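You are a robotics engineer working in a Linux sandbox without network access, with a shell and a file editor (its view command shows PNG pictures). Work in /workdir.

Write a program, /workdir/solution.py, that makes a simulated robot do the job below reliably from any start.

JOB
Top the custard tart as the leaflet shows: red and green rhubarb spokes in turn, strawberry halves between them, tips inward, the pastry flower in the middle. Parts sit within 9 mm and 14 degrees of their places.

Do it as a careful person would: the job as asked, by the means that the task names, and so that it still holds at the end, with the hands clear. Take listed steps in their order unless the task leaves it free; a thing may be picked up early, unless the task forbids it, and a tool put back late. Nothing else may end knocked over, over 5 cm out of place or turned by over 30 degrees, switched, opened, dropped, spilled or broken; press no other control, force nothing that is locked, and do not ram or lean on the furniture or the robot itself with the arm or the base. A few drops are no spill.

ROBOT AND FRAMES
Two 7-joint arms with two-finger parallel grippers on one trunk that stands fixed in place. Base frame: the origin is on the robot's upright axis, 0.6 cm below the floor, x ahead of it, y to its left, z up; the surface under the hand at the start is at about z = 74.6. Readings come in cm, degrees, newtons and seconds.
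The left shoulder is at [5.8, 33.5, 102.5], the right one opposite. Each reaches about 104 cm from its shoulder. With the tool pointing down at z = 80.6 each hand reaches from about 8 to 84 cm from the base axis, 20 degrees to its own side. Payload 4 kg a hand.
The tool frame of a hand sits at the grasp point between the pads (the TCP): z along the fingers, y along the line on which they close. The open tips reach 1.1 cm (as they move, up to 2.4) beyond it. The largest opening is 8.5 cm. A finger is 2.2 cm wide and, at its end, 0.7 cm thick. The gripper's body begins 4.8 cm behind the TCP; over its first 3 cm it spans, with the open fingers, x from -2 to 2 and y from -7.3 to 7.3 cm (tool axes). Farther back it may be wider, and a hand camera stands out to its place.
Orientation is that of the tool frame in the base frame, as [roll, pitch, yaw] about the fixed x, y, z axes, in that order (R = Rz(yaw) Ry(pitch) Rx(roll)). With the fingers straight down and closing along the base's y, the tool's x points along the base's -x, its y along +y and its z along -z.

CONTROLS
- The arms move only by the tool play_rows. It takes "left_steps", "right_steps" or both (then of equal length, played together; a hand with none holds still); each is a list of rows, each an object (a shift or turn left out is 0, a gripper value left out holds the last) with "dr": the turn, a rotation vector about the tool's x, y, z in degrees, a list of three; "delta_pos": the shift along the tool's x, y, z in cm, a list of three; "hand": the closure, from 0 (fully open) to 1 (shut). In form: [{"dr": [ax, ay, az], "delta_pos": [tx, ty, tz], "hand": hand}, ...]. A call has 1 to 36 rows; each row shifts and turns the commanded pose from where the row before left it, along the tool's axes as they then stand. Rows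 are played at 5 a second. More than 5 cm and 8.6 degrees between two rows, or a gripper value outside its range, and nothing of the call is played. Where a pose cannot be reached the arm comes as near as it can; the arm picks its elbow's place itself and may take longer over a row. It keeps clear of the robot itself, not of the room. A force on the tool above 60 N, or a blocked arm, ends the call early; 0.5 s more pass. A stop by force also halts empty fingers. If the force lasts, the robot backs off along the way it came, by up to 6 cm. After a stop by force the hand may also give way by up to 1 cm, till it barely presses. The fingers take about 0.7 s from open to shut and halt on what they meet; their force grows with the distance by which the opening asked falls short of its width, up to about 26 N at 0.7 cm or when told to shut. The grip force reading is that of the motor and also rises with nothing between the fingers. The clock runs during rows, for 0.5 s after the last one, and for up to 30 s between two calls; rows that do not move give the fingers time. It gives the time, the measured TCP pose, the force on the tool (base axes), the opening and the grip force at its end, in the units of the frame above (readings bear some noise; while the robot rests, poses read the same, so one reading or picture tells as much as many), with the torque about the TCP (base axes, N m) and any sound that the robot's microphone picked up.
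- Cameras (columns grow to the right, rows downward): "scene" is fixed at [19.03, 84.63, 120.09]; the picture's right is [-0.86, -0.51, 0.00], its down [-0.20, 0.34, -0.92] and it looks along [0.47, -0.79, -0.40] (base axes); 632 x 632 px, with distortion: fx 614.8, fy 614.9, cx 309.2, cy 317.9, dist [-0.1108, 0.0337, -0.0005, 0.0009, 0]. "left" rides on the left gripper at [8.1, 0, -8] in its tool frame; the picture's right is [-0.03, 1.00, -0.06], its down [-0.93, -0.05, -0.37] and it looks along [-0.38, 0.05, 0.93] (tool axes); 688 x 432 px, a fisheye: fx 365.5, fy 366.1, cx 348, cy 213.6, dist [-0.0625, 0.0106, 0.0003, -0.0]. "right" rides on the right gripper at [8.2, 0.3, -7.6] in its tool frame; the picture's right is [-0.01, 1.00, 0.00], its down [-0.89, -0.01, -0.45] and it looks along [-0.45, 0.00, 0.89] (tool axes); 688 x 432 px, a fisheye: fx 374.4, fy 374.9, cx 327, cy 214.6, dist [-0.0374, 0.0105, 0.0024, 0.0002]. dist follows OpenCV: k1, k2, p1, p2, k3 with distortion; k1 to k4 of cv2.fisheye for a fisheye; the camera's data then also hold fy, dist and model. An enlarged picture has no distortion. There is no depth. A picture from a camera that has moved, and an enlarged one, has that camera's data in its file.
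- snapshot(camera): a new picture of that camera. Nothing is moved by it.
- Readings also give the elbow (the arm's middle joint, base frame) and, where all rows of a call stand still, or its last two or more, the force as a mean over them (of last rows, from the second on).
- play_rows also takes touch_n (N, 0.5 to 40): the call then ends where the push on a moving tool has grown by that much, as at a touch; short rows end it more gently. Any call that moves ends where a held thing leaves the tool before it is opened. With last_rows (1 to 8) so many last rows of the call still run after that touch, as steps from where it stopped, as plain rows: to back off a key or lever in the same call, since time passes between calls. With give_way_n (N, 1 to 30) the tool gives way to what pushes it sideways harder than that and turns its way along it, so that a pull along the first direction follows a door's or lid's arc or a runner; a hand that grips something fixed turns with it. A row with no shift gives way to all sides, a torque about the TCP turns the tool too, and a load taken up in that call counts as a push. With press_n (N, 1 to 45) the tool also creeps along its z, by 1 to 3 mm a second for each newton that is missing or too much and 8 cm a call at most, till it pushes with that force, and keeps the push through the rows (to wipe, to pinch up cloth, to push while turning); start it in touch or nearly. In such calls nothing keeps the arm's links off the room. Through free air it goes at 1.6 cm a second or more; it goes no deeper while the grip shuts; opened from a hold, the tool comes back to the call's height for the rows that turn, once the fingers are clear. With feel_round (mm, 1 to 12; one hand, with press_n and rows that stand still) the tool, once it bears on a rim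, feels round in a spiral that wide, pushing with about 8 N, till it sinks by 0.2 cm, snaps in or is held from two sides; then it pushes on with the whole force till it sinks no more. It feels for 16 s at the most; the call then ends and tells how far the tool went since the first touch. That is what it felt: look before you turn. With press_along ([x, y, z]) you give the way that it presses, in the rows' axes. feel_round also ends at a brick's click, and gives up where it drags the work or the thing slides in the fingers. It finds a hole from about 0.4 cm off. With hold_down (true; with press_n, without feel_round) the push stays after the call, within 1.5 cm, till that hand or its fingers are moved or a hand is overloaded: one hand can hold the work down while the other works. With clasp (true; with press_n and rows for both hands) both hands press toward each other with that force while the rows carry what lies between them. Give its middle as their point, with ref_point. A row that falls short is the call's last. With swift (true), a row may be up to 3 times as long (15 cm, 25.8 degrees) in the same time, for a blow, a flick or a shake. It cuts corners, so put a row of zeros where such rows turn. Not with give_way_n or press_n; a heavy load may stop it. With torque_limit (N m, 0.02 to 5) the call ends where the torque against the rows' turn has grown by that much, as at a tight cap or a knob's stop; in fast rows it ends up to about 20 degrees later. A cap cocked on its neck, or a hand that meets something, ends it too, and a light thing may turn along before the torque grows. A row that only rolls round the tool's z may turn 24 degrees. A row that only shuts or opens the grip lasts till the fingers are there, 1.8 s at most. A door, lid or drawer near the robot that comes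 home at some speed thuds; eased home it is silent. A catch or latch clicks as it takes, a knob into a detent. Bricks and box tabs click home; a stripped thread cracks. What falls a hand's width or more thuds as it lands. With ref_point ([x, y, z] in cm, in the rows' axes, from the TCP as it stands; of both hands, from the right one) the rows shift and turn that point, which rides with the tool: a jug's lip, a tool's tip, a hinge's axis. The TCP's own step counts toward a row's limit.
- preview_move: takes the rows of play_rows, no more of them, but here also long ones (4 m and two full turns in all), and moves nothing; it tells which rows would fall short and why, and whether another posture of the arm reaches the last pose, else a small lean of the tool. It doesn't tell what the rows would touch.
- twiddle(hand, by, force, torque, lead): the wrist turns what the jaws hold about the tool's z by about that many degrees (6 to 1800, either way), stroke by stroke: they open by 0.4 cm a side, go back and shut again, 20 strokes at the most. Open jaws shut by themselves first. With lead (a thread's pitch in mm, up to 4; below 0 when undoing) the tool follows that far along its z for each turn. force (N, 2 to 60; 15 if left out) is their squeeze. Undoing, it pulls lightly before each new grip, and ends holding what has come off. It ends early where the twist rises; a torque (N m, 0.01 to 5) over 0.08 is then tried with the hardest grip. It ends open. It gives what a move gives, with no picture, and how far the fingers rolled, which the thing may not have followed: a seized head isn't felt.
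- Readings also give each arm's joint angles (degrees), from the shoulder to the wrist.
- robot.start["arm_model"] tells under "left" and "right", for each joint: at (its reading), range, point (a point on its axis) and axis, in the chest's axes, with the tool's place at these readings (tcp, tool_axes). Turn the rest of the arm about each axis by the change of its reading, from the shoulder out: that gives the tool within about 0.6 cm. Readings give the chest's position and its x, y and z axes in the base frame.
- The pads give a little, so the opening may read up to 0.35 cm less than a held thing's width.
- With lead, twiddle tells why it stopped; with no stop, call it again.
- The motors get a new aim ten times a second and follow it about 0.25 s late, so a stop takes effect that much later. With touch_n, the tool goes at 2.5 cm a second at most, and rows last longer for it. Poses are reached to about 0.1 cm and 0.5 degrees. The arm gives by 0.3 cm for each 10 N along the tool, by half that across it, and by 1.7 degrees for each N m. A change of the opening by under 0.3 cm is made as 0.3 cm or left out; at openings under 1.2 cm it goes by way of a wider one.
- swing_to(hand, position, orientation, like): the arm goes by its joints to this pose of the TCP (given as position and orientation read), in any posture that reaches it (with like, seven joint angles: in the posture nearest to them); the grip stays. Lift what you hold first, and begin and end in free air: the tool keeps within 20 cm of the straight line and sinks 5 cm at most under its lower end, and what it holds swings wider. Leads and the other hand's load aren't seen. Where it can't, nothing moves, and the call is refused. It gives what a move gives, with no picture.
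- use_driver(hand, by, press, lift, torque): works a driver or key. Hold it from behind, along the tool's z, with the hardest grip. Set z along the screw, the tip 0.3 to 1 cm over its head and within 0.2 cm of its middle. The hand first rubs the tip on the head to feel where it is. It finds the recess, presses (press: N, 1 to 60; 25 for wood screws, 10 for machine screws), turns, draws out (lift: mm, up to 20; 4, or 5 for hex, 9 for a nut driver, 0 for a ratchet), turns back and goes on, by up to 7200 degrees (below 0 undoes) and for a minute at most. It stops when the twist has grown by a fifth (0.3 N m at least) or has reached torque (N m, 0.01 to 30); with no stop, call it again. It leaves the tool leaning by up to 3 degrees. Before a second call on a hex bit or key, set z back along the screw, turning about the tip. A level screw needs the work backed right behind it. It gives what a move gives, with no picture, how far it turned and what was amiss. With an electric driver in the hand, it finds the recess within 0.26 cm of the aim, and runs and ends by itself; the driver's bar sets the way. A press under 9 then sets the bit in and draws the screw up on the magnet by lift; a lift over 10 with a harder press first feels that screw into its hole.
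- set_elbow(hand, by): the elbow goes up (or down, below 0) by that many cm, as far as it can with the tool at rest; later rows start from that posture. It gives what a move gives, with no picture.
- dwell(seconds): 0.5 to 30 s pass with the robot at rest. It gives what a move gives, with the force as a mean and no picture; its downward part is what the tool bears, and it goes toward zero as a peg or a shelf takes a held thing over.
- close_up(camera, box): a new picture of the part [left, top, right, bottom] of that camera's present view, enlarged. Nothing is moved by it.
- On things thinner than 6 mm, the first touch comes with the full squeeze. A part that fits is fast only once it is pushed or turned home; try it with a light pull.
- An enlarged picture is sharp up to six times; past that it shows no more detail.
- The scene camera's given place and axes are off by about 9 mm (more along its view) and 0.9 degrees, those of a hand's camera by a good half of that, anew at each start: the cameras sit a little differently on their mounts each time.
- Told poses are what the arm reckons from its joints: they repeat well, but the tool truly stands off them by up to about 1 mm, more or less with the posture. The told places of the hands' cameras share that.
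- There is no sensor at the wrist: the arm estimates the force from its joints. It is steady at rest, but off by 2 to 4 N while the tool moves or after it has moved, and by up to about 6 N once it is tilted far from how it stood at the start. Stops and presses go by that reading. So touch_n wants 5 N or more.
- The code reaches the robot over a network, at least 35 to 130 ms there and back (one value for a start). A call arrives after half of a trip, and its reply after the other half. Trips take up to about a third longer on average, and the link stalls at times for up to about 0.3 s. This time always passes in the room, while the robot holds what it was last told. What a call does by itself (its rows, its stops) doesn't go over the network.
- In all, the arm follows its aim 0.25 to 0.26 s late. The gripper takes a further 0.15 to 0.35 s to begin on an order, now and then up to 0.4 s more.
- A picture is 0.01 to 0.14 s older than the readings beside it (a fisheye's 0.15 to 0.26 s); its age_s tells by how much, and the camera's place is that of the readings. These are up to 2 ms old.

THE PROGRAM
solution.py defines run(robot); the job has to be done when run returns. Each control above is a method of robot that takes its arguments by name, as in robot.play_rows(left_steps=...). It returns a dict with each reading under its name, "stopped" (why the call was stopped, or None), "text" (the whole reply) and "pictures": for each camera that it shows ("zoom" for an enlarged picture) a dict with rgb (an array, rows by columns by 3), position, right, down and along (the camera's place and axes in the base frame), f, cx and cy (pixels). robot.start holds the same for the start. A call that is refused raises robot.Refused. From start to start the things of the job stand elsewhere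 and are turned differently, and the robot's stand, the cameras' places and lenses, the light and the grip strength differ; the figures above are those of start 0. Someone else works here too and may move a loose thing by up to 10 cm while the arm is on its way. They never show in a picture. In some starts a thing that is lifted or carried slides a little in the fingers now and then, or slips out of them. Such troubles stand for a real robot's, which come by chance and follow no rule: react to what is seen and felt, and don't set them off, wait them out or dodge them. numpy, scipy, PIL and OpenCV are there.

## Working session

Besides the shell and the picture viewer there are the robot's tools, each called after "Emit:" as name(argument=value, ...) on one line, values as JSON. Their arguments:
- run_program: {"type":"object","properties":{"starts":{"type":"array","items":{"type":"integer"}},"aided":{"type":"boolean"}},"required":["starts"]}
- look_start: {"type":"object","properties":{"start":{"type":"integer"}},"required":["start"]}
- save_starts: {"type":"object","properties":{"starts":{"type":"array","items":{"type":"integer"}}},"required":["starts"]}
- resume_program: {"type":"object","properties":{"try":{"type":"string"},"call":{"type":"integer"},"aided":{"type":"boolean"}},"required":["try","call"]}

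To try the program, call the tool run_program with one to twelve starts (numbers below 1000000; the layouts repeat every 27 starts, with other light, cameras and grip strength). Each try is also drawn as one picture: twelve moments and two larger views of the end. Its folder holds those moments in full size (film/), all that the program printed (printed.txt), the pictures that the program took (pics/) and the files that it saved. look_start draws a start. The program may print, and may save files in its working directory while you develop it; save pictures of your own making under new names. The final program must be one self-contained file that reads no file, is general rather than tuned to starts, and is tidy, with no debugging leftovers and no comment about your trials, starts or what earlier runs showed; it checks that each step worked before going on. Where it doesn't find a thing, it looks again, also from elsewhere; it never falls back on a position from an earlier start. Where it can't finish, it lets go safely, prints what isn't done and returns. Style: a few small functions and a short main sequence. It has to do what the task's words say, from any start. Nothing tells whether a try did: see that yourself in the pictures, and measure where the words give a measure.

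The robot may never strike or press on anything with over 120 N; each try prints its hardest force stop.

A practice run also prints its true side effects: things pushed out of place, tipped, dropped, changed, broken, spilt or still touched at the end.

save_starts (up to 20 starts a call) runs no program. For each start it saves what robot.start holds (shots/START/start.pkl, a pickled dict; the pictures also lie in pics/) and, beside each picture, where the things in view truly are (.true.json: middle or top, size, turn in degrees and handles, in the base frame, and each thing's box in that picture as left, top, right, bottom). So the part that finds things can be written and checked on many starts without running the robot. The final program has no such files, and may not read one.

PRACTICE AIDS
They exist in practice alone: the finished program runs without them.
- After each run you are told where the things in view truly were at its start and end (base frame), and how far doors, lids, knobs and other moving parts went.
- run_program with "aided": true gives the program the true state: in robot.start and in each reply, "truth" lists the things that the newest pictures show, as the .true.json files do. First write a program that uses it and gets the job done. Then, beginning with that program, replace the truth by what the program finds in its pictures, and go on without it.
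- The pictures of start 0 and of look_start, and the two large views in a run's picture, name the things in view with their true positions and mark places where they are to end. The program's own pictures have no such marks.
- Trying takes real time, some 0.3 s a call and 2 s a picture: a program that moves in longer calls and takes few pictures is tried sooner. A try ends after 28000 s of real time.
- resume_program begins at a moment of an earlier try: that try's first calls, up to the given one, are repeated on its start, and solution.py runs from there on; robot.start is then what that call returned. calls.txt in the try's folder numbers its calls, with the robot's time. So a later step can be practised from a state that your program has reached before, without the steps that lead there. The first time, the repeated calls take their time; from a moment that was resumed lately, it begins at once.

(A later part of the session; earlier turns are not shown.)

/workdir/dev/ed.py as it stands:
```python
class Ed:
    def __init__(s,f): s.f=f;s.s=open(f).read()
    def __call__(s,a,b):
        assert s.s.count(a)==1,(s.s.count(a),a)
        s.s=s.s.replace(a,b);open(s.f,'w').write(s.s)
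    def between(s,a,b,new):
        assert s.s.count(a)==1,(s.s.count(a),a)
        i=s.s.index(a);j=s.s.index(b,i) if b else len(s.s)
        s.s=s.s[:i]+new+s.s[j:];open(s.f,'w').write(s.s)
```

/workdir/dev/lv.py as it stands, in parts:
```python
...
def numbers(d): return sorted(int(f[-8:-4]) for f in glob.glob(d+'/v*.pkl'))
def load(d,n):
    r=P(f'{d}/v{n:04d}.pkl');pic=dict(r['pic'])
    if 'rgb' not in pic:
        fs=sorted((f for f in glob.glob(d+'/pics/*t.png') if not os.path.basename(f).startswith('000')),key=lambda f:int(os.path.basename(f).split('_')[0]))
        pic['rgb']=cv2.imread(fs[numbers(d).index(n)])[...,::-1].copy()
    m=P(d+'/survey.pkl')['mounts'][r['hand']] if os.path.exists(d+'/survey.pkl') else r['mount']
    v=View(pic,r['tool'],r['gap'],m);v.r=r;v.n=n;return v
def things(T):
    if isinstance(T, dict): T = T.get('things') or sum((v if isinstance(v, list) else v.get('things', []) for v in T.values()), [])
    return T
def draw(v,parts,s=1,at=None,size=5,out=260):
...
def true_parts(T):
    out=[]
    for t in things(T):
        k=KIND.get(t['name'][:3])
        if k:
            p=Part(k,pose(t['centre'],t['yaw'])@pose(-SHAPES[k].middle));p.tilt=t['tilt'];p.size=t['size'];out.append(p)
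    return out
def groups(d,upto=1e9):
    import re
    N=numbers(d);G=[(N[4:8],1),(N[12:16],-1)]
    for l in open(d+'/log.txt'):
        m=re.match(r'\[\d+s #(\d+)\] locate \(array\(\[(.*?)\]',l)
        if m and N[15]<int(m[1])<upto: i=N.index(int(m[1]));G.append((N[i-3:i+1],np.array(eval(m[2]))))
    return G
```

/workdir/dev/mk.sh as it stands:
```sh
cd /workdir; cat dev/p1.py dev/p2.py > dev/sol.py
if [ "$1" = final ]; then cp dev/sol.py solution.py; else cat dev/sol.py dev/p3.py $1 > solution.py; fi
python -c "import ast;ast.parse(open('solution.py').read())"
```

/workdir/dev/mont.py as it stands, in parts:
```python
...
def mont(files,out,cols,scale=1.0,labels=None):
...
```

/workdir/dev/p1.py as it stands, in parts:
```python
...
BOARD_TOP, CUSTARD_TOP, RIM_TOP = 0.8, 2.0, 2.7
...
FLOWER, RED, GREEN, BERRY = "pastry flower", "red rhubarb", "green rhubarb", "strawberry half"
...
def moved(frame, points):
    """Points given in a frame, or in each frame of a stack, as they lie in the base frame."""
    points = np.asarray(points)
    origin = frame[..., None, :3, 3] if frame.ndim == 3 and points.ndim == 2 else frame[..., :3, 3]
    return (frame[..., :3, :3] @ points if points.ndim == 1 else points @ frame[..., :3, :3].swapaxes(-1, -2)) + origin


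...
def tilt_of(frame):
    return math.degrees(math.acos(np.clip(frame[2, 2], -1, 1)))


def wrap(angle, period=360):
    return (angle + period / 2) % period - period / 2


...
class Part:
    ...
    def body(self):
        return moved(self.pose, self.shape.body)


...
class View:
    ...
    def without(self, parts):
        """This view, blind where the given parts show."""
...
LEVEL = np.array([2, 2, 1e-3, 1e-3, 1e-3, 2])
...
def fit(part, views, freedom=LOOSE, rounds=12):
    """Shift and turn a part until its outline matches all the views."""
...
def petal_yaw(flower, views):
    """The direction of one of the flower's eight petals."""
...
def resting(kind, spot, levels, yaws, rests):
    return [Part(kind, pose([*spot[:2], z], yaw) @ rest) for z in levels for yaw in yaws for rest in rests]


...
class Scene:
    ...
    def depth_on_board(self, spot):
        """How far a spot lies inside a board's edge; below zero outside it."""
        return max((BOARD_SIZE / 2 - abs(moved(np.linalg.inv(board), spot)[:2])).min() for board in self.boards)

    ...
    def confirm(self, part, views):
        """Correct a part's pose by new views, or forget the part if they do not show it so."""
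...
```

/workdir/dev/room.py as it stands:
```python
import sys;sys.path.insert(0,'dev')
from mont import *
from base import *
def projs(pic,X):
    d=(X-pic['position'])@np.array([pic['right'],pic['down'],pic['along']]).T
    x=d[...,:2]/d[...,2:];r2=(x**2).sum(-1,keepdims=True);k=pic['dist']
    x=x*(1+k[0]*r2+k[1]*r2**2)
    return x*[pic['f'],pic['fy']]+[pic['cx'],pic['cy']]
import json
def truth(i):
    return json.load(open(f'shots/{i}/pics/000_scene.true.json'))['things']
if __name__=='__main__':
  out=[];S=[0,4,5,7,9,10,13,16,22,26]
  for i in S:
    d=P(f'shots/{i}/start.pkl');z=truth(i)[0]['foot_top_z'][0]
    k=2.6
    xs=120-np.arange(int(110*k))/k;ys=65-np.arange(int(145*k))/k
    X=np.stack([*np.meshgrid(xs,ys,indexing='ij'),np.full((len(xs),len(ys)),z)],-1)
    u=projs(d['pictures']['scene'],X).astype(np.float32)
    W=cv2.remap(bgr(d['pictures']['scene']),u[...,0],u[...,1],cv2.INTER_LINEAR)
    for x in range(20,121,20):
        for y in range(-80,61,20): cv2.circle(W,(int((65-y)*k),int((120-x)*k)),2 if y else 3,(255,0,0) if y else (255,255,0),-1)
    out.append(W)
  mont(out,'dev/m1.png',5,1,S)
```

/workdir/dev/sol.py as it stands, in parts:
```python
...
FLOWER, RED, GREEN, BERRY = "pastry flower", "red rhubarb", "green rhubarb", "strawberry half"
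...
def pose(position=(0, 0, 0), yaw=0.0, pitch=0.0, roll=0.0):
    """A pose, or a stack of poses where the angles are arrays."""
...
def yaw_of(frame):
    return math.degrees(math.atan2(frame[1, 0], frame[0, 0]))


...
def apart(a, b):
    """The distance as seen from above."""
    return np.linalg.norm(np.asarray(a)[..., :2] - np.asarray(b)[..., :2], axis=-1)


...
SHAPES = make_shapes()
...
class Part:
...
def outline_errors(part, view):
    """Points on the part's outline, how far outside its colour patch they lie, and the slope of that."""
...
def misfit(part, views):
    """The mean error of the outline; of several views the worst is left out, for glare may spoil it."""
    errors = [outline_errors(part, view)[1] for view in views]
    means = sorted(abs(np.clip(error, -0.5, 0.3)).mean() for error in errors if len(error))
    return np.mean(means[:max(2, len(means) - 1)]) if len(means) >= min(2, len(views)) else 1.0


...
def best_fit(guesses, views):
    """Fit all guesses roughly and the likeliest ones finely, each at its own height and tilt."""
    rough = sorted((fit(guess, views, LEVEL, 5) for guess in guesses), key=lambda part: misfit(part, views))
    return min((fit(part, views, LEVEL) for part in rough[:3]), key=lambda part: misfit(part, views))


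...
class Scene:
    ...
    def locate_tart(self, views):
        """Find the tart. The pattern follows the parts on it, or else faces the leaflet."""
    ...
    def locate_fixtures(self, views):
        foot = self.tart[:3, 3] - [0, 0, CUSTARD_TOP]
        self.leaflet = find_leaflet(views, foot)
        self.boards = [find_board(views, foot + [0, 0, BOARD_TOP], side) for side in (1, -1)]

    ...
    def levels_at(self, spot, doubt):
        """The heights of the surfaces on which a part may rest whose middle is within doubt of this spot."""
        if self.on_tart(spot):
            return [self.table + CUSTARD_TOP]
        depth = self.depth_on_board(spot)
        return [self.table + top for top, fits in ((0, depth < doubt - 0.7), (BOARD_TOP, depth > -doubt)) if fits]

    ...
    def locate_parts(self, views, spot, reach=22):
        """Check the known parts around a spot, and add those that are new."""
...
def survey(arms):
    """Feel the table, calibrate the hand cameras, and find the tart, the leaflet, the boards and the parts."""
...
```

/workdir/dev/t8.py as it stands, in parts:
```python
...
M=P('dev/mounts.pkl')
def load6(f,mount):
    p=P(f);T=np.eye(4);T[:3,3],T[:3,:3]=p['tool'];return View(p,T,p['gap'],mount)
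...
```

View /workdir/dev/m1.png

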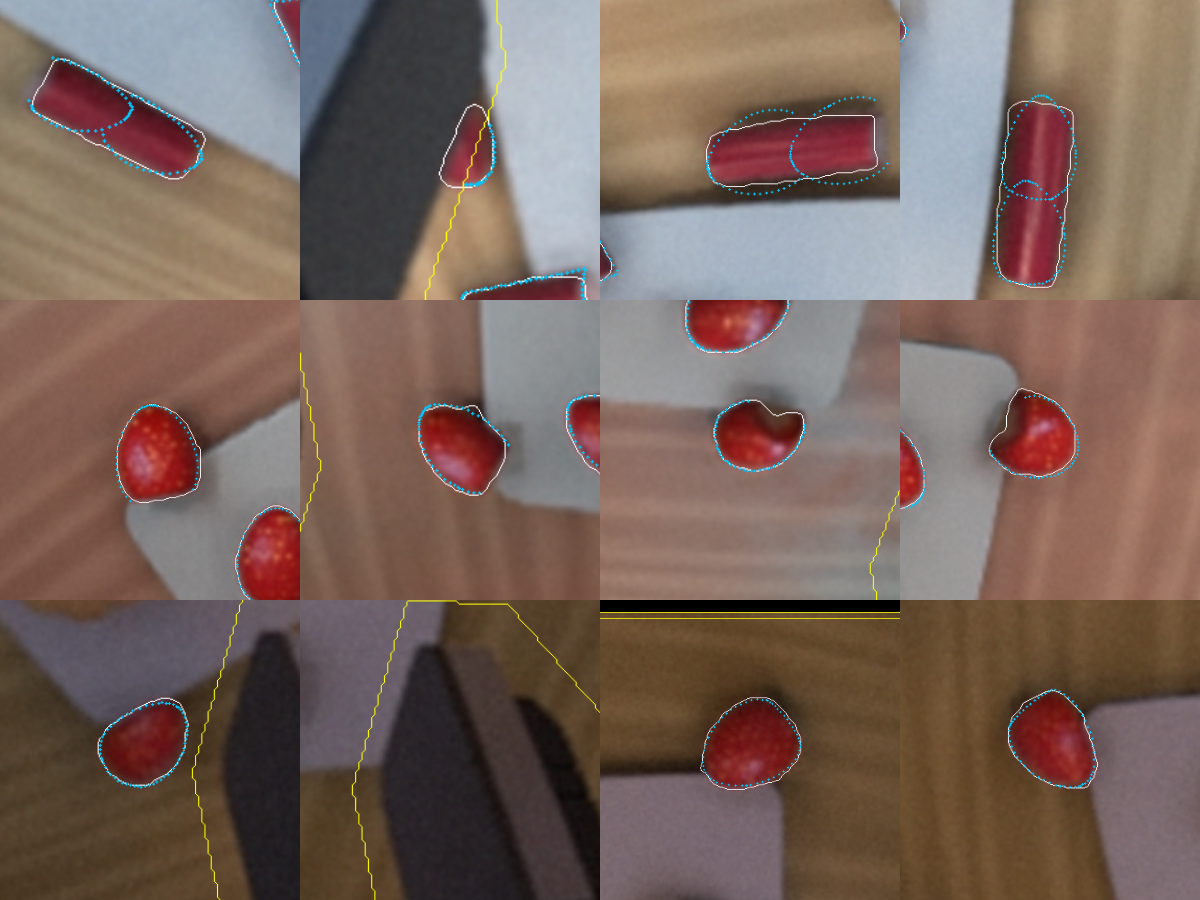

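```bash
cd /workdir; export OMP_NUM_THREADS=1; cat > dev/t9.py <<'E'
import sys;sys.path.insert(0,'dev')
from t8 import *
import sol
i,side=13,1
d=f'runs/006_start{i}'
T0=truth(i);z=T0[0]['foot_top_z'][0];A=[load6(f'{d}/{h}{k}.pkl',M[i,h]) for h in('left','right') for k in range(5)]
S=Scene(z);S.locate_tart(A);S.locate_fixtures(A);V=A[:4] if side>0 else A[5:9];sp=S.tart[:2,3]+[0,26*side]
t=min(true_parts(T0),key=lambda t:apart(t.middle,[77.5,42.5]));print(t.middle,yaw_of(t.pose),sp,z,misfit(t,V),[ (len(e),abs(e).mean().round(3)) for e in (outline_errors(t,v)[1] for v in V)])
ex=Scene.explanations
def f(s,c,spots,W):
    r=ex(s,c,spots,W)
    if apart(spots[0],t.middle)<4:
        print(c,spots,[(o,p.kind,p.middle,round(misfit(p,W),3)) for o,p in r])
        for k in (RED,BERRY):
            p=best_fit([Part(k, pose([*spot[:2], np.mean(s.levels_at(spot, 2))], yaw)) for spot in spots for yaw in range(0,SHAPES[k].symmetry,45)],W);print('  ',k,p.middle,yaw_of(p.pose),misfit(p,W),[ (len(e),abs(e).mean().round(3)) for e in (outline_errors(p,v)[1] for v in W)])
    return r
Scene.explanations=f
S.locate_parts(V,sp,26)
E
python dev/t9.py 2>&1 | grep -v Warn
```

```text
  t=min(true_parts(T0),key=lambda t:apart(t.middle,[77.5,42.5]));print(t.middle,yaw_of(t.pose),sp,z,misfit(t,V),[ (len(e),abs(e).mean().round(3)) for e in (outline_errors(t,v)[1] for v in V)])
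  ret = ret.dtype.type(ret / rcount)
  p=best_fit([Part(k, pose([*spot[:2], np.mean(s.levels_at(spot, 2))], yaw)) for spot in spots for yaw in range(0,SHAPES[k].symmetry,45)],W);print('  ',k,p.middle,yaw_of(p.pose),misfit(p,W),[ (len(e),abs(e).mean().round(3)) for e in (outline_errors(p,v)[1] for v in W)])
[77.5 41.  73.8] -87.0 [64.44 42.37] 73.1 0.06467391947639443 [(74, np.float64(0.049)), (0, np.float64(nan)), (82, np.float64(0.081)), (78, np.float64(0.092))]
red [array([77.04, 42.37, 74.4 ]), array([77.17, 41.34, 74.4 ])] [(1.1, 'strawberry half', array([77.54, 42.56, 73.93]), np.float64(0.091)), (1, 'strawberry half', array([77.49, 42.95, 73.84]), np.float64(0.131)), (1.4, 'strawberry half', array([77.13, 42.29, 73.84]), np.float64(0.151))]
   red rhubarb [77.35 40.97 74.2 ] 93.7159774446422 0.12260471008298238 [(74, np.float64(0.173)), (0, np.float64(nan)), (82, np.float64(0.136)), (78, np.float64(0.11))]
   strawberry half [77.35 42.74 74.24] 92.98468011248714 0.11537688749325126 [(46, np.float64(0.114)), (22, np.float64(0.07)), (46, np.float64(0.179)), (56, np.float64(0.266))]
red [array([77.44, 39.37, 74.4 ]), array([77.39, 39.3 , 74.4 ])] [(1.1, 'strawberry half', array([77.75, 39.77, 73.7 ]), np.float64(0.07)), (1, 'strawberry half', array([77.65, 39.83, 73.84]), np.float64(0.121)), (1.4, 'strawberry half', array([77.24, 39.56, 73.84]), np.float64(0.15))]
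   red rhubarb [77.34 41.04 74.2 ] 94.47528698797913 0.12655916963231414 [(37, np.float64(0.209)), (0, np.float64(nan)), (41, np.float64(0.156)), (39, np.float64(0.099))]
   strawberry half [77.37 39.77 74.24] 87.89944907432877 0.12434449239781367 [(25, np.float64(0.124)), (0, np.float64(nan)), (28, np.float64(0.344)), (43, np.float64(0.135))]
```

```bash
cd /workdir; export OMP_NUM_THREADS=1; python - <<'E'
import sys;sys.path.insert(0,'dev')
from ed import Ed
e=Ed('dev/p1.py')
e.between("        first = best_fit([Part(kind, pose([*spot[:2], np.mean","    def confirm(",'''        level = np.mean(self.levels_at(spots[0], 2))
        guesses = [[Part(kind, pose([*spot[:2], level], yaw)) for spot in spots for yaw in range(0, shape.symmetry, 45)]
                   for kind, shape in SHAPES.items() if shape.colour == colour]
        leaning = min((fit(best_fit(parts, views), views) for parts in guesses), key=lambda part: misfit(part, views))
        shape, spot = leaning.shape, leaning.middle
        frames = [pose([*spot[:2], z], yaw_of(leaning.pose) + turn) for z in self.levels_at(spot, 0.5)
                  for turn in range(0, 360, 60 if leaning.kind == BERRY else 360)]
        steep = math.sin(math.radians(tilt_of(leaning.pose))) * np.ptp(shape.body[:, 0]) > 0.8 * BOARD_TOP
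        return [(1.1 if steep and -3 < self.depth_on_board(spot) < 0.3 else 1.6, leaning)] + [
            (odds, best_fit([Part(leaning.kind, frame @ rest) for frame in frames for rest in rests], views))
            for odds, rests in ((1, shape.rests[:1]), (1.4, shape.rests[1:])) if rests]

''')
e.between("def resting(","# ---------------------------------------------------------------- finding the tart","")
E
sh dev/mk.sh; time python dev/t8.py 006 008 | cut -d' ' -f1,8-; grep -n "locate\|squeeze\|MOVE\|RELAY" runs/008_start22/log.txt | head -60 | cut -c1-110 | tail -32
```

```text
1 [  2.3 -24.1]-2 8+ | 9+sp
10 [  0.2 -23.8]-7 8+ [rr T12/9 y-1 e0.1 d-2.0 55/101/79] | 9+sp
13 [  6.6 -26.3]29 8+ | 9+sp
2  1.  -24.2]0 8+ [rr T10/8 y0 e0.1 d-2.2 54/99/87, gg T28/24 y2 e0.1 d-1.6 109/153/113] | 9+s!p
22  3.9 -25. ]-6 8+ [rr T14/10 y-0 e0.2 d-0.9 49/138/116, rr T35/13 y0 e0.1 d-1.3 57/91/77] | 9+sp
23  3.6 -25.6]6 8+ [gg T9/7 y0 e0.1 d-2.1 58/76/85] | 9+sp [ss T34/28 y2 e0.1 d-0.5 19/149/152]
24 -4.9 -23.9]6 8+ | 9+s!p
26  2.6 -25.3]-12 8+ [rr T35/9 y1 e0.1 d-1.5 66/134/83] | 9+sp [ss T24/19 y-8 e0.2 d-0.9 33/105/97]
3 [ -0.3 -27.4]9 8+ [rr T13/11 y0 e0.1 d-1.4 46/149/92] | 9+sp [ss T20/15 y1 e0.1 d-1.0 23/153/128]
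4  4.  -25.6]-9 8+ [rr T12/11 y0 e0.1 d-1.2 40/88/97, gg T97/97 y0 e0.1 d-4.5 89/128/53] | 9+sp
7 [ -2.3 -26.4]10 8+ | 9+sp
9 [ -1.2 -25.4]-15 8+ | 9+sp
0 [ -2.1 -24.3]-2 8+ [rr T0/10 y0 e0.1 d-1.5 42/53/69] | 9+sp | 9+sp | 11+s
13 [  6.6 -26.3]29 8+ | 9+sp | 12+p
2  1.  -24.2]0 8+ [rr T10/8 y0 e0.1 d-2.3 48/97/80, rr T0/9 y-1 e0.1 d-1.7 48/61/85, gg T28/18 y2 e0.1 d-1.4 83/122/91] | 9+s!p
22  3.9 -25. ]-6 8+ [rr T35/19 y-0 e0.2 d-1.3 57/98/73, rr T14/12 y-0 e0.1 d-1.0 44/127/90] | 9+sp | 10+p | 7+s | 5+s | 9+s | 4+ | 10+p [ss T0/0 y174 e0.9 d4.4 30/41/125, ss T0/6 y3 e0.2 d2.3 20/49/127]
26  2.6 -25.3]-12 8+ [rr T35/22 y0 e0.1 d-1.5 61/118/71] | 9+sp [ss T24/19 y-5 e0.2 d-0.9 32/119/102] | 8+p [rr T35/15 y1 e0.1 d-1.5 60/103/68]
4  4.  -25.6]-9 8+ [rr T12/11 y-0 e0.1 d-1.1 39/133/90, gg T97/97 y0 e0.2 d-4.5 66/91/47] | 9+sp | 8+p [gg T97/97 y-0 e0.1 d-4.5 64/77/43]
97:[710s #319]  squeeze True 1.8 gap 1.68 F 7.8
100:[739s #330] MOVE left gre c0.0 w1.8 part [59.15 36.96 75.67] y57 t0 pick [59.15 36.96 78.25] y-123 t0 drop
103:[767s #339]  squeeze True 1.8 gap 1.68 F 7.9
106:[783s #350] MOVE left gre c0.1 w1.8 part [75.56 30.75 75.67] y-5 t0 pick [75.44 30.76 78.37] y-5 t7 drop [
109:[800s #359]  squeeze True 1.8 gap 1.68 F 6.6
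112:[819s #370] MOVE right str c2.1 w2.8 part [ 56.26 -14.24  75.67] y-62 t0 pick [ 56.08 -13.91  78.32] y118 
115:[851s #381]  squeeze True 2.8 gap 2.55 F 4.0
118:[876s #392] MOVE left str c2.3 w2.8 part [59.24 -9.97 75.67] y-129 t0 pick [59.47 -9.67 78.32] y51 t7 drop
121:[908s #403]  squeeze True 2.8 gap 2.55 F 2.4
124:[926s #414] MOVE left str c2.8 w2.8 part [ 72.05 -10.97  75.67] y158 t0 pick [ 72.18 -11.02  78.44] y158 t
127:[952s #423]  squeeze True 2.8 gap 2.55 F 1.8
130:[970s #434] MOVE left str c3.0 w2.8 part [66.27 -8.67 75.67] y122 t0 pick [66.47 -9.   78.32] y122 t7 drop
133:[997s #443]  squeeze True 2.8 gap 2.55 F 5.1
140:[1056s #467] locate (array([66.44, -8.99]),) 17 0.4s
142:[1056s #467] MOVE right str c3.3 w2.8 part [ 55.73 -22.99  75.67] y-7 t0 pick [ 55.35 -22.95  78.32] y173 
145:[1088s #476]  squeeze True 2.8 gap 2.52 F 4.3
148:[1103s #487] MOVE right str c4.8 w2.8 part [ 82.4  -22.64  74.87] y-7 t0 pick [ 81.4  -22.26  77.82] y-7 t
151:[1149s #505] locate (array([ 76.9 , -22.27]),) 17 0.2s
153:[1149s #505] MOVE right str c5.1 w2.8 part [52.98 -7.64 74.87] y-53 t0 pick [52.72 -7.3  77.64] y127 t21 d
156:[1168s #514]  squeeze True 2.8 gap 2.55 F 4.8
159:[1195s #527] MOVE left str c7.0 w3.2 part [66.2  -8.6  75.67] y120 t0 pick [65.98 -8.44 78.88] y-150 t9 dr
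162:[1226s #540]  squeeze True 3.2 gap 2.2 F 3.2
164:[1269s #559] locate (array([66.07, -8.48]),) 17 0.3s
166:[1269s #559] MOVE left pas c8.4 w4.7 part [62.93  8.69 76.87] y19 t0 pick [63.05  8.55 79.37] y132 t14 dro
174:[1330s #586] locate (array([63.05,  8.44]),) 17 0.3s
175:[1330s #586] MOVE left str c7.4 w2.8 part [66.15 -8.55 75.67] y124 t0 pick [66.39 -8.91 78.44] y124 t21 dr
178:[1361s #595]  squeeze True 2.8 gap 2.45 F 22.7
181:[1404s #614] locate (array([66.51, -8.93]),) 17 0.3s
183:[1404s #614] MOVE left str c6.4 w2.8 part [66.73 -8.44 75.67] y147 t0 pick [67.22 -9.05 79.  ] y147 t22 dr
187:[1438s #626]  squeeze False 2.8 gap 2.06 F 0.1
190:[1483s #644] locate (array([67.23, -9.01]),) 16 0.5s
191:[1507s #657] locate (array([ 62.89, -17.3 ]),) 17 0.2s
real	2m33.834s
user	4m42.519s
sys	0m2.447s
```

```bash
cd /workdir; export OMP_NUM_THREADS=1; cat > dev/t9.py <<'E'
import sys;sys.path.insert(0,'dev')
from t8 import *
d='runs/008_start22'
z=P(d+'/survey.pkl')['table'];A=[load(d,n) for n in numbers(d)[:16]]
S=Scene(z);S.locate_tart(A[:4]+A[8:12]);S.locate_fixtures(A)
ns,sp=groups(d,600)[-1];V=[load(d,n) for n in ns];T=true_parts(list({tuple(t['centre']):t for v in V for t in things(v.r['truth'])}.values()))
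S.locate_parts(V,sp);S.locate_parts(V,sp);rows=[]
for p in S.parts:
    t=min(T,key=lambda t:apart(p.middle,t.middle))
    if p.kind==BERRY and apart(p.middle,t.middle)<1.5 and (abs(wrap(yaw_of(p.pose)-yaw_of(t.pose)))>20 or tilt_of(p.pose)>5):
        print(p.middle,[len(outline_errors(p,v)[1]) for v in V]);rows.append(np.hstack([draw(v,S.parts,3,p.middle,5,260) for v in V]))
cv2.imwrite('dev/m1.png',np.vstack(rows))
E
python dev/t9.py 2>&1 | grep -v Warn; sed -n 130,162p runs/008_start22/log.txt | cut -c1-200
```

```text
[66.14 -8.42 76.56] [60, 59, 0, 60]
[970s #434] MOVE left str c3.0 w2.8 part [66.27 -8.67 75.67] y122 t0 pick [66.47 -9.   78.32] y122 t7 drop [70.38 12.79 79.52] y-151 t7 3.8s
[988s #438]  confirm 1 str shift [0.01 0.02] y-1 mis 0.031 vs-true [ 0.08 -0.06  0.01] y1 T0
[993s #440]  lower None err [-0.02  0.02 -0.05] gap 3.64 F 0.0
[997s #443]  squeeze True 2.8 gap 2.55 F 5.1
[999s #445] REFUSED swing_to {'hand': 'left', 'position': [70.38208124605192, 12.78697381624167, 83.17], 'orientation': [-180.0, 7.00000000000001, -151.29009950575085], 'like': [19.8277005167906, 57.6
[1007s #446] NOTE play_rows stopped in row 34 (left hand): the force on the tool changed by as much as was asked
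[1010s #448] NOTE play_rows stopped in row 10 (left hand): the force on the tool changed by as much as was asked
[1011s #449]  lower 78.21 err [ 0.   -0.05  0.73] gap 2.59 F 4.9
[1016s #452] PUT FAILED
[1056s #467]  confirm 4 red shift [-0.12  0.26] y1 mis 0.041 vs-true [-0.03 -0.01 -0.03] y-1 T0
[1056s #467] locate (array([66.44, -8.99]),) 17 0.4s
[1056s #467]   NEW str [66.2  -8.59 75.67] y121 t0 0 0.021 vs-true [0.01 0.01 0.01] y2 T0
[1056s #467] MOVE right str c3.3 w2.8 part [ 55.73 -22.99  75.67] y-7 t0 pick [ 55.35 -22.95  78.32] y173 t7 drop [54.71 11.08 79.52] y164 t7 3.8s
[1079s #471]  confirm 1 str shift [-0.05 -0.04] y-3 mis 0.020 vs-true [-0.03 -0.03  0.01] y-0 T0
[1084s #473]  lower None err [ 0.03 -0.02  0.1 ] gap 3.64 F 0.0
[1088s #476]  squeeze True 2.8 gap 2.52 F 4.3
[1098s #482]  lower None err [ 0.01 -0.02  0.01] gap 2.52 F 3.9
[1103s #487]  confirm 1 str shift [ 0.01 -0.  ] y-2 mis 0.023 vs-true [-0.02 -0.03  0.01] y-2 T0
[1103s #487] MOVE right str c4.8 w2.8 part [ 82.4  -22.64  74.87] y-7 t0 pick [ 81.4  -22.26  77.82] y-7 t15 drop [54.72  4.49 79.82] y29 t15 3.1s
[1118s #491]  LOST 1 str shift [-0.21  0.05] y13 mis 0.114 vs-true [ 3.78 -6.69 -0.79] y-132 T0
[1118s #491] PICK FAILED
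[1149s #505] locate (array([ 76.9 , -22.27]),) 17 0.2s
[1149s #505]   NEW str [ 81.59 -22.53  74.87] y175 t0 0 0.034 vs-true [ 3.19 -6.63 -0.79] y37 T0
[1149s #505] MOVE right str c5.1 w2.8 part [52.98 -7.64 74.87] y-53 t0 pick [52.72 -7.3  77.64] y127 t21 drop [67.02  1.16 79.64] y-61 t21 3.0s
[1159s #509]  confirm 1 str shift [-0.04  0.04] y1 mis 0.013 vs-true [-0.06  0.01  0.01] y1 T0
[1164s #511]  lower None err [-0.03  0.01  0.09] gap 3.64 F 0.1
[1168s #514]  squeeze True 2.8 gap 2.55 F 4.8
[1190s #522]  lower None err [ 0.07  0.01 -0.01] gap 2.55 F 4.6
[1195s #527]  confirm 1 str shift [0.02 0.03] y0 mis 0.017 vs-true [ 0.04 -0.03  0.01] y2 T0
[1195s #527] MOVE left str c7.0 w3.2 part [66.2  -8.6  75.67] y120 t0 pick [65.98 -8.44 78.88] y-150 t9 drop [69.88 12.39 80.08] y-61 t9 2.2s
[1214s #533]  confirm 1 str shift [0.05 0.01] y2 mis 0.028 vs-true [0.05 0.   0.01] y3 T0
[1219s #535]  lower None err [ 0.09 -0.01  0.02] gap 4.03 F 0.1
[1226s #540]  squeeze True 3.2 gap 2.2 F 3.2
```

```bash
cd /workdir; export OMP_NUM_THREADS=1; sed -i 's/groups(d,600)/groups(d,381)/' dev/t9.py; python dev/t9.py 2>&1 | grep -v Warn; for d in runs/007* runs/008*; do echo $d $(grep "squeeze.* [23]\.[82] gap" $d/log.txt | head -14 | awk '{printf "%s:%s/%s ", $5,$7,$9}'); done; for d in runs/008*; do echo $d $(grep "squeeze.* [145]\.[87] gap" $d/log.txt | head -12 | awk '{printf "%s/%s ", $7,$9}'); done; grep -il "squash\|broke\|dent" runs/008_start22/* 2>/dev/null; ls runs/008_start22 | grep -v "^v"
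```

```text
[ 72.82 -11.32  76.41] [48, 0, 46, 49]
[66.25 -8.54 76.56] [60, 19, 59, 60]
runs/007_start0 2.8:2.48/7.9
runs/008_start0 2.8:2.55/2.5 2.8:2.52/1.5 2.8:2.42/8.1 2.8:2.59/2.7 2.8:2.55/1.4 2.8:2.42/6.9 2.8:2.52/1.5 2.8:2.06/8.3 2.8:2.27/4.2 3.2:2.17/0.5 3.2:2.27/1.7
runs/008_start13 2.8:2.55/3.0 2.8:2.55/2.2 2.8:2.6/3.5 2.8:2.55/2.1 2.8:1.77/15.5 2.8:2.0/0.3 2.8:2.55/2.2 2.8:2.28/3.4 3.2:2.28/0.8 3.2:2.88/3.1
runs/008_start2 2.8:2.6/4.2 2.8:2.6/3.5 2.8:2.53/1.9 2.8:2.03/9.1 2.8:2.53/14.2 2.8:2.13/24.1 2.8:2.53/2.7 2.8:2.07/12.0 3.2:2.39/6.7 2.8:2.53/2.6 2.8:2.6/3.7 2.8:2.64/5.2 2.8:2.56/3.7 3.2:2.53/4.7
runs/008_start22 2.8:2.55/4.0 2.8:2.55/2.4 2.8:2.55/1.8 2.8:2.55/5.1 2.8:2.52/4.3 2.8:2.55/4.8 3.2:2.2/3.2 2.8:2.45/22.7 2.8:2.06/0.1 3.2:2.27/0.6 2.8:2.55/4.3 3.2:2.45/1.6 2.8:2.59/2.8 2.8:2.13/11.2
runs/008_start26 2.8:2.57/3.3 2.8:2.19/24.8 2.8:2.31/6.4 2.8:2.19/25.1 2.8:2.36/8.4 2.8:2.19/2.1 3.2:2.24/5.8 2.8:2.6/4.1 2.8:2.31/28.9 3.2:2.57/1.4 2.8:2.57/5.0 2.8:1.96/6.7 3.2:2.31/5.4 3.2:2.28/0.5
runs/008_start4 2.8:2.56/2.1 2.8:2.04/21.4 2.8:2.59/3.9 2.8:2.56/3.0 2.8:1.4/24.4 2.8:1.92/3.8 2.8:1.84/2.3 2.8:1.84/0.3 3.2:2.52/1.5
runs/008_start0 4.27/15.5 4.44/1.7 1.71/5.6 1.68/6.4 1.68/6.0 1.68/5.6 1.68/6.0 1.68/5.6 1.68/6.9 1.68/5.3 5.71/4.7 1.68/5.5
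runs/008_start13 4.39/1.6 1.73/8.6 1.73/6.2 1.73/8.4 5.63/5.8 1.68/8.3 1.68/9.2 1.73/6.8 1.68/8.8 3.8/0.0
runs/008_start2 4.41/1.5 1.67/7.2 1.67/7.8 1.73/8.6 1.67/8.0 5.6/6.1 1.67/7.3 1.67/9.1 1.67/5.8 1.67/9.9 5.6/7.5 1.67/6.7
runs/008_start22 4.38/1.8 1.68/6.8 1.68/7.8 1.68/7.2 1.68/8.5 5.67/5.3 1.68/7.6 1.68/7.8 1.68/7.8 1.68/7.9 1.68/6.6
runs/008_start26 4.35/1.8 1.68/8.6 0.88/0.1 1.68/6.3 1.68/8.0 5.36/8.8 1.68/8.5 1.68/9.4 1.68/10.3 1.68/9.1 1.68/7.2
runs/008_start4 4.28/1.4 4.08/2.7 1.68/10.8 1.68/11.2 1.68/5.9 1.73/9.3 4.08/3.2 1.68/7.9 1.68/10.6 1.68/11.1 1.68/9.5 5.59/4.6
runs/008_start22/solution.py
calls.txt
end.json
film
film.png
log.txt
pics
printed.txt
solution.py
survey.pkl
```

View /workdir/dev/m1.png

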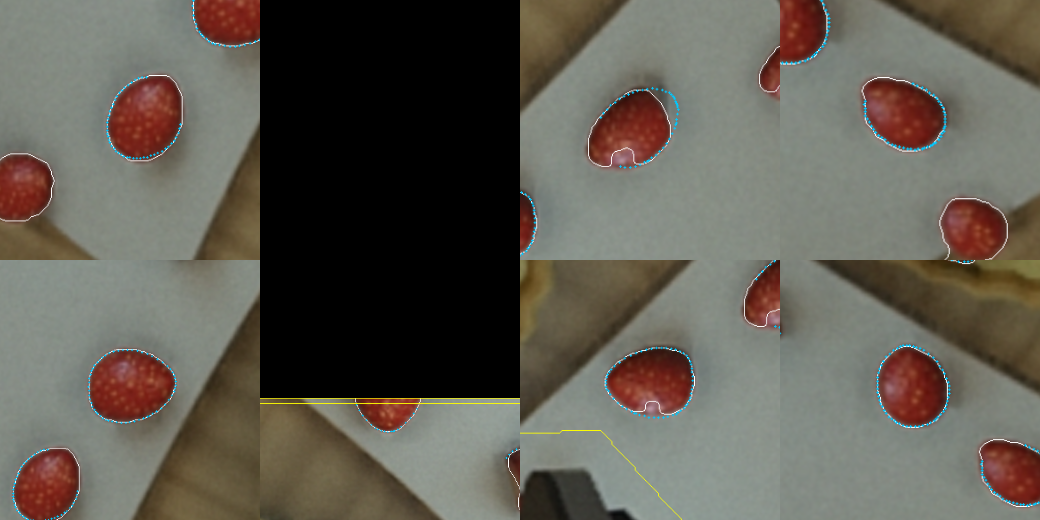

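```bash
cd /workdir; for s in 0 4 26; do echo == $s; awk '/True 2.8/{n++} n<3' runs/008_start$s/log.txt | grep -v "  part\|rim \| lower None\|force on the tool" | awk '/confirm/{ gsub(/[\[\]]/," "); if (($7<0.2&&$7>-0.2)&&($8<0.2&&$8>-0.2)) next } {print}' | grep -v "squeeze True 1.8" | sed 's/ pick .*//' | cut -c1-130 | head -42; done
```

```text
== 0
[53s #21]  lower 77.01 err [ 0.01 -0.02  0.65] gap 2.8 F 0.1
[144s #62] locate (array([66., 30.]), 26) 8 0.9s
[144s #62] locate (array([ 66., -22.]), 26) 17 1.3s
[144s #62] locate (array([66., 30.]), 26) 8 0.9s
[144s #62] locate (array([ 66., -22.]), 26) 17 1.3s
[144s #62] table 74.63000000000001 tart [65.71  3.97 76.63] y2 t0 leaflet [81.39  1.67 74.63] y-2 t0 boards 9794 [array([ 0.14, -0
[144s #62] MOVE right pas c0.0 w4.7 part [ 71.98 -25.91  75.43] y-5 t0
[172s #71]  squeeze True 4.7 gap 4.27 F 15.5
[173s #72] NOTE play_rows stopped in row 3 (right hand): the held thing left the tool
[178s #75] PUT FAILED
[205s #89]  LOST 4 str shift [0.06 0.03] y-10 mis 0.117 vs-true [-0.34  0.21 -0.83] y-151 T0
[205s #89] locate (array([ 71.95, -25.98]),) 17 0.5s
[205s #89]   NEW pas [ 71.98 -25.88  75.43] y-5 t0 0 0.024 
[205s #89]   NEW str [ 74.14 -18.56  75.43] y139 t0 0 0.106 vs-true [-0.36  0.34 -0.03] y-151 T0
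[205s #89] MOVE right pas c0.0 w4.7 part [ 71.98 -25.88  75.43] y-5 t0
[233s #98]  squeeze True 4.7 gap 4.44 F 1.7
[250s #109] MOVE left red c0.0 w1.8 part [65.35 21.88 75.43] y11 t0
[301s #131] MOVE left red c0.0 w1.8 part [76.46 27.75 75.43] y5 t0
[336s #151] MOVE left red c0.0 w1.8 part [57.25 40.27 75.43] y119 t0
[369s #171] RELAY left red c5.5 w1.8 part [78.76 40.65 74.65] y-3 t10
[407s #191] MOVE left red c0.1 w1.8 part [45.8   3.98 74.63] y-90 t0
[449s #211] MOVE left gre c0.0 w1.8 part [64.72 35.67 75.43] y127 t0
[484s #231] MOVE left gre c0.0 w1.8 part [66.5  25.55 75.43] y-3 t0
[524s #251] MOVE left gre c0.1 w1.8 part [76.99 20.4  75.43] y107 t0
[556s #271] RELAY left gre c8.8 w5.8 part [53.28 23.57 75.06] y129 t28
[575s #280]  squeeze True 5.8 gap 5.71 F 4.7
[599s #291] MOVE left gre c0.0 w1.8 part [45.71  3.83 74.63] y-89 t0
[641s #311] MOVE right str c2.3 w2.8 part [ 74.14 -18.56  75.43] y139 t0
[667s #317]  LOST 1 str shift [-0.01  0.05] y-0 mis 0.128 vs-true [-0.37  0.39 -0.03] y-151 T0
[667s #317] PICK FAILED
[694s #331] locate (array([ 74.4 , -18.77]),) 17 0.3s
[694s #331]   NEW str [ 74.39 -18.91  75.43] y-68 t3 3 0.018 vs-true [-0.12 -0.04 -0.03] y2 T0
[694s #331] MOVE right str c2.3 w2.8 part [ 54.73 -21.94  75.43] y126 t0
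[725s #340]  squeeze True 2.8 gap 2.55 F 2.5
[744s #351] MOVE right str c2.8 w2.8 part [ 65.02 -18.21  75.43] y69 t0
[768s #360]  squeeze True 2.8 gap 2.52 F 1.5
 797s #373   confirm 1 str shift  -0.2   0.08  y-4 mis 0.023 vs-true  -0.13  0.   -0.03  y-1 T0
[797s #373] MOVE right str c2.8 w2.8 part [ 51.12 -20.46  75.43] y136 t0
== 4
[56s #22]  lower 75.86 err [0.04 0.02 2.49] gap 2.81 F 0.1
[145s #63] locate (array([67. , 28.4]), 26) 8 0.9s
[145s #63] locate (array([ 67. , -23.6]), 26) 17 1.3s
[145s #63] locate (array([67. , 28.4]), 26) 8 0.9s
[145s #63] locate (array([ 67. , -23.6]), 26) 17 1.3s
[145s #63] table 73.48 tart [66.7   1.48 75.48] y5 t0 leaflet [83.65  5.73 73.48] y5 t0 boards 14690 [array([-0.8 , -0.05, -0.9 ])
[145s #63] MOVE right pas c0.0 w4.7 part [ 75.55 -32.68  74.28] y1 t0
[173s #72]  squeeze True 4.7 gap 4.28 F 1.4
[188s #83] MOVE left pas c0.0 w4.7 part [66.71  1.49 75.48] y-9 t0
[216s #94] NOTE play_rows stopped in row 3 (left hand): the held thing left the tool
[217s #95]  squeeze True 4.7 gap 4.08 F 2.7
[231s #106] MOVE left red c0.0 w1.8 part [73.98 22.71 74.28] y18 t0
[276s #126] MOVE left red c0.0 w1.8 part [56.32 29.95 74.28] y166 t0
[318s #146] MOVE left red c0.1 w1.8 part [62.29 20.29 74.28] y119 t0
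[358s #166] RELAY left red c5.2 w1.8 part [73.97 38.82 74.11] y72 t11
[396s #186] MOVE right red c0.0 w1.8 part [46.58  1.51 73.48] y93 t0
[411s #192]  LOST 1 red shift [-1.83  8.53] y1 mis 0.035 vs-true [ 0.05 -0.15 -0.02] y1 T0
[411s #192] PICK FAILED
[436s #206] locate (array([46.55,  1.52]),) 17 0.2s
[436s #206]   NEW red [44.75 10.24 73.48] y94 t0 0 0.045 vs-true [ 0.05  0.04 -0.02] y1 T0
[436s #206] MOVE left pas c1.3 w4.7 part [66.87  1.62 75.48] y-7 t0
[463s #217]  squeeze True 4.7 gap 4.08 F 3.2
[477s #228] MOVE left red c0.1 w1.8 part [44.75 10.24 73.48] y94 t0
[512s #248] MOVE left gre c0.0 w1.8 part [56.84 15.08 74.28] y33 t0
[545s #268] MOVE left gre c0.0 w1.8 part [68.29 19.65 74.28] y100 t0
[586s #288] MOVE left gre c0.0 w1.8 part [74.36 29.12 74.28] y171 t0
[627s #308] RELAY left gre c6.6 w5.8 part [48.38 23.05 74.44] y102 t97
[643s #317]  squeeze True 5.8 gap 5.59 F 4.6
 669s #330   confirm 1 gre shift  0.28 0.32  y4 mis 0.021 vs-true  -0.12 -0.1  -0.02  y-0 T0
[669s #330] MOVE left gre c0.1 w1.8 part [46.98  1.8  73.48] y-21 t0
[708s #352] MOVE right str c2.8 w2.8 part [ 64.7  -20.91  74.28] y175 t0
[736s #363]  squeeze True 2.8 gap 2.56 F 2.1
[759s #376] MOVE right str c2.9 w2.8 part [ 73.3  -22.2   74.28] y100 t0
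[792s #387]  squeeze True 2.8 gap 2.04 F 21.4
[793s #388] NOTE play_rows stopped in row 3 (right hand): the held thing left the tool
[797s #391] PUT FAILED
[823s #405] locate (array([ 73.41, -22.43]),) 16 0.4s
[847s #418] locate (array([ 66.7 , -24.52]),) 17 0.3s
[847s #418]   NEW str [ 73.33 -22.19  74.23] y94 t28 28 0.084 vs-true [ 0.37  0.06 -0.12] y-5 T1
[847s #418] MOVE right str c2.5 w2.8 part [ 82.82 -20.55  74.28] y2 t0
== 26
[56s #22]  lower 75.93 err [-0.04  0.01  2.55] gap 2.81 F 0.0
[148s #63] locate (array([65.2, 26.8]), 26) 8 0.8s
[148s #63] locate (array([ 65.2, -25.2]), 26) 17 1.1s
[148s #63] locate (array([65.2, 26.8]), 26) 8 0.7s
[148s #63] locate (array([ 65.2, -25.2]), 26) 17 1.1s
[148s #63] table 73.55000000000001 tart [64.56  0.13 75.55] y-0 t0 leaflet [83.26  1.61 73.55] y3 t0 boards 10748 [array([ 0.76, -
[148s #63] MOVE right pas c0.0 w4.7 part [ 74.08 -30.79  74.35] y-0 t0
[185s #72]  squeeze True 4.7 gap 4.35 F 1.8
[201s #83] MOVE left red c0.0 w1.8 part [70.09 27.06 74.35] y116 t0
[243s #105] MOVE left red c0.0 w1.8 part [67.14 20.64 74.35] y-11 t0
[263s #116]  squeeze False 1.8 gap 0.88 F 0.1
[268s #119] PICK FAILED
[299s #133]  LOST 4 red shift [2.38 7.93] y-1 mis 0.078 vs-true [ 0.05 -0.23 -0.05] y-3 T0
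[299s #133] locate (array([67.14, 20.65]),) 17 0.3s
[299s #133]   NEW red [69.5  28.65 74.35] y171 t0 0 0.040 vs-true [ 0.   -0.15 -0.05] y-0 T0
[299s #133] MOVE left red c0.0 w1.8 part [69.5  28.65 74.35] y171 t0
[344s #153] MOVE left red c0.1 w1.8 part [78.89 33.3  73.55] y118 t0
[382s #173] RELAY left red c7.5 w5.8 part [69.46 35.16 73.95] y173 t22
[404s #182] NOTE play_rows stopped in row 3 (left hand): the held thing left the tool
[406s #183]  squeeze True 5.8 gap 5.36 F 8.8
[423s #194] MOVE left red c0.0 w1.8 part [44.61  0.16 73.55] y85 t0
[464s #214] MOVE left gre c0.0 w1.8 part [51.52 19.33 74.35] y101 t0
[510s #234] MOVE left gre c0.0 w1.8 part [60.12 23.85 74.35] y-16 t0
[545s #254] MOVE left gre c0.0 w1.8 part [54.85 31.41 74.35] y136 t0
[578s #274] MOVE left gre c0.1 w1.8 part [71.8  18.43 74.35] y73 t0
[612s #294] MOVE right str c1.8 w2.8 part [ 62.22 -15.71  74.35] y-123 t0
[641s #305]  squeeze True 2.8 gap 2.57 F 3.3
[657s #316] MOVE right str c2.8 w2.8 part [ 57.96 -24.04  74.35] y-14 t0
[680s #325]  squeeze True 2.8 gap 2.19 F 24.8
[681s #326] NOTE play_rows stopped in row 3 (right hand): the held thing left the tool
[685s #329] PUT FAILED
[712s #343] locate (array([ 57.79, -23.95]),) 17 0.3s
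[712s #343]   NEW str [ 57.96 -24.02  74.35] y-16 t0 0 0.080 vs-true [-0.15 -0.02 -0.01] y-0 T1
[712s #343] MOVE right str c2.8 w2.8 part [ 54.27 -30.21  74.35] y69 t0
```

```bash
cd /workdir; export OMP_NUM_THREADS=1; cat >> dev/t9.py <<'E'
p=min(S.parts,key=lambda p:apart(p.middle,[72.8,-11.3]));t=min(T,key=lambda t:apart(p.middle,t.middle))
W=[v.without([q for q in S.parts if q is not p]) for v in V]
for q in (p,t,fit(t,W,LEVEL)): print(q.middle,round(yaw_of(q.pose)),[abs(outline_errors(q,v)[1]).mean().round(3) for v in (W[0],W[2],W[3])])
for turn in range(0,360,60):
    q=fit(Part(BERRY,p.pose@pose(yaw=turn)),W,LEVEL,5);r=fit(q,W,LEVEL);print(turn,q.middle,round(yaw_of(q.pose)),misfit(q,W).round(3),round(yaw_of(r.pose)),misfit(r,W).round(3))
d='runs/008_start4';ims=[]
for n in [n for n in numbers(d) if 63<n<=106 or 206<n<=228]:
    v=load(d,n);F=[Part(k,q) for k,q in v.r['scene']['parts'] if k==FLOWER]
    at=F[0].middle if F else moved(v.tool,[0,0,2]);im=draw(v,[],2,at,4,250)
    if F:
        f=fit(F[0],[v],LEVEL);cv2.putText(im,'%d %.0f %.0f'%(n,yaw_of(F[0].pose),petal_yaw(f,[v])),(5,20),0,.6,(255,255,0),2)
    ims.append(im)
mont(ims,'dev/m1.png',5)
E
python dev/t9.py 2>&1 | grep -v Warn; sed -n '/#63. MOVE/,/#106/p' runs/008_start4/log.txt | cut -c1-180
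```

```text
[ 72.82 -11.32  76.41] [48, 0, 46, 49]
[66.25 -8.54 76.56] [60, 19, 59, 60]
[ 72.82 -11.32  76.41] -26 [np.float64(0.04), np.float64(0.2), np.float64(0.041)]
[ 71.9 -10.8  76.4] 160 [np.float64(0.122), np.float64(0.129), np.float64(0.124)]
[ 72.05 -10.98  76.4 ] 158 [np.float64(0.047), np.float64(0.049), np.float64(0.051)]
0 [ 72.81 -11.32  76.41] -26 0.042 -26 0.041
60 [ 72.45 -11.    76.41] 17 0.134 -25 0.04
120 [ 72.09 -10.9   76.41] 146 0.066 158 0.047
180 [ 72.05 -10.97  76.41] 159 0.047 158 0.047
240 [ 72.44 -11.32  76.41] -146 0.168 162 0.05
300 [ 72.54 -11.39  76.41] -76 0.127 -27 0.042
[145s #63] MOVE right pas c0.0 w4.7 part [ 75.55 -32.68  74.28] y1 t0 pick [ 75.55 -32.68  76.58] y113 t0 drop [66.7   1.48 77.78] y117 t0 1.7s
[164s #67]  confirm 1 pas shift [-0.06 -0.1 ] y0 mis 0.011 
[169s #69]  lower None err [-0.01 -0.02 -0.03] gap 5.52 F 0.1
[173s #72]  squeeze True 4.7 gap 4.28 F 1.4
[183s #78]  lower None err [-0.01  0.03  0.05] gap 4.28 F 1.0
[188s #83]  confirm 1 pas shift [0.01 0.  ] y-14 mis 0.012 
[188s #83] MOVE left pas c0.0 w4.7 part [66.71  1.49 75.48] y-9 t0 pick [66.71  1.49 77.78] y104 t0 drop [66.7   1.48 77.78] y117 t0 1.5s
[207s #89]  confirm 1 pas shift [-0.07  0.11] y14 mis 0.009 
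[212s #91]  lower None err [ 0.05 -0.02  0.02] gap 5.52 F 0.1
[216s #94] NOTE play_rows stopped in row 3 (left hand): the held thing left the tool
[217s #95]  squeeze True 4.7 gap 4.08 F 2.7
[226s #101]  lower None err [ 0.03  0.05 -0.03] gap 4.08 F 2.0
[231s #106]  confirm 1 pas shift [0.08 0.08] y-6 mis 0.008 
```

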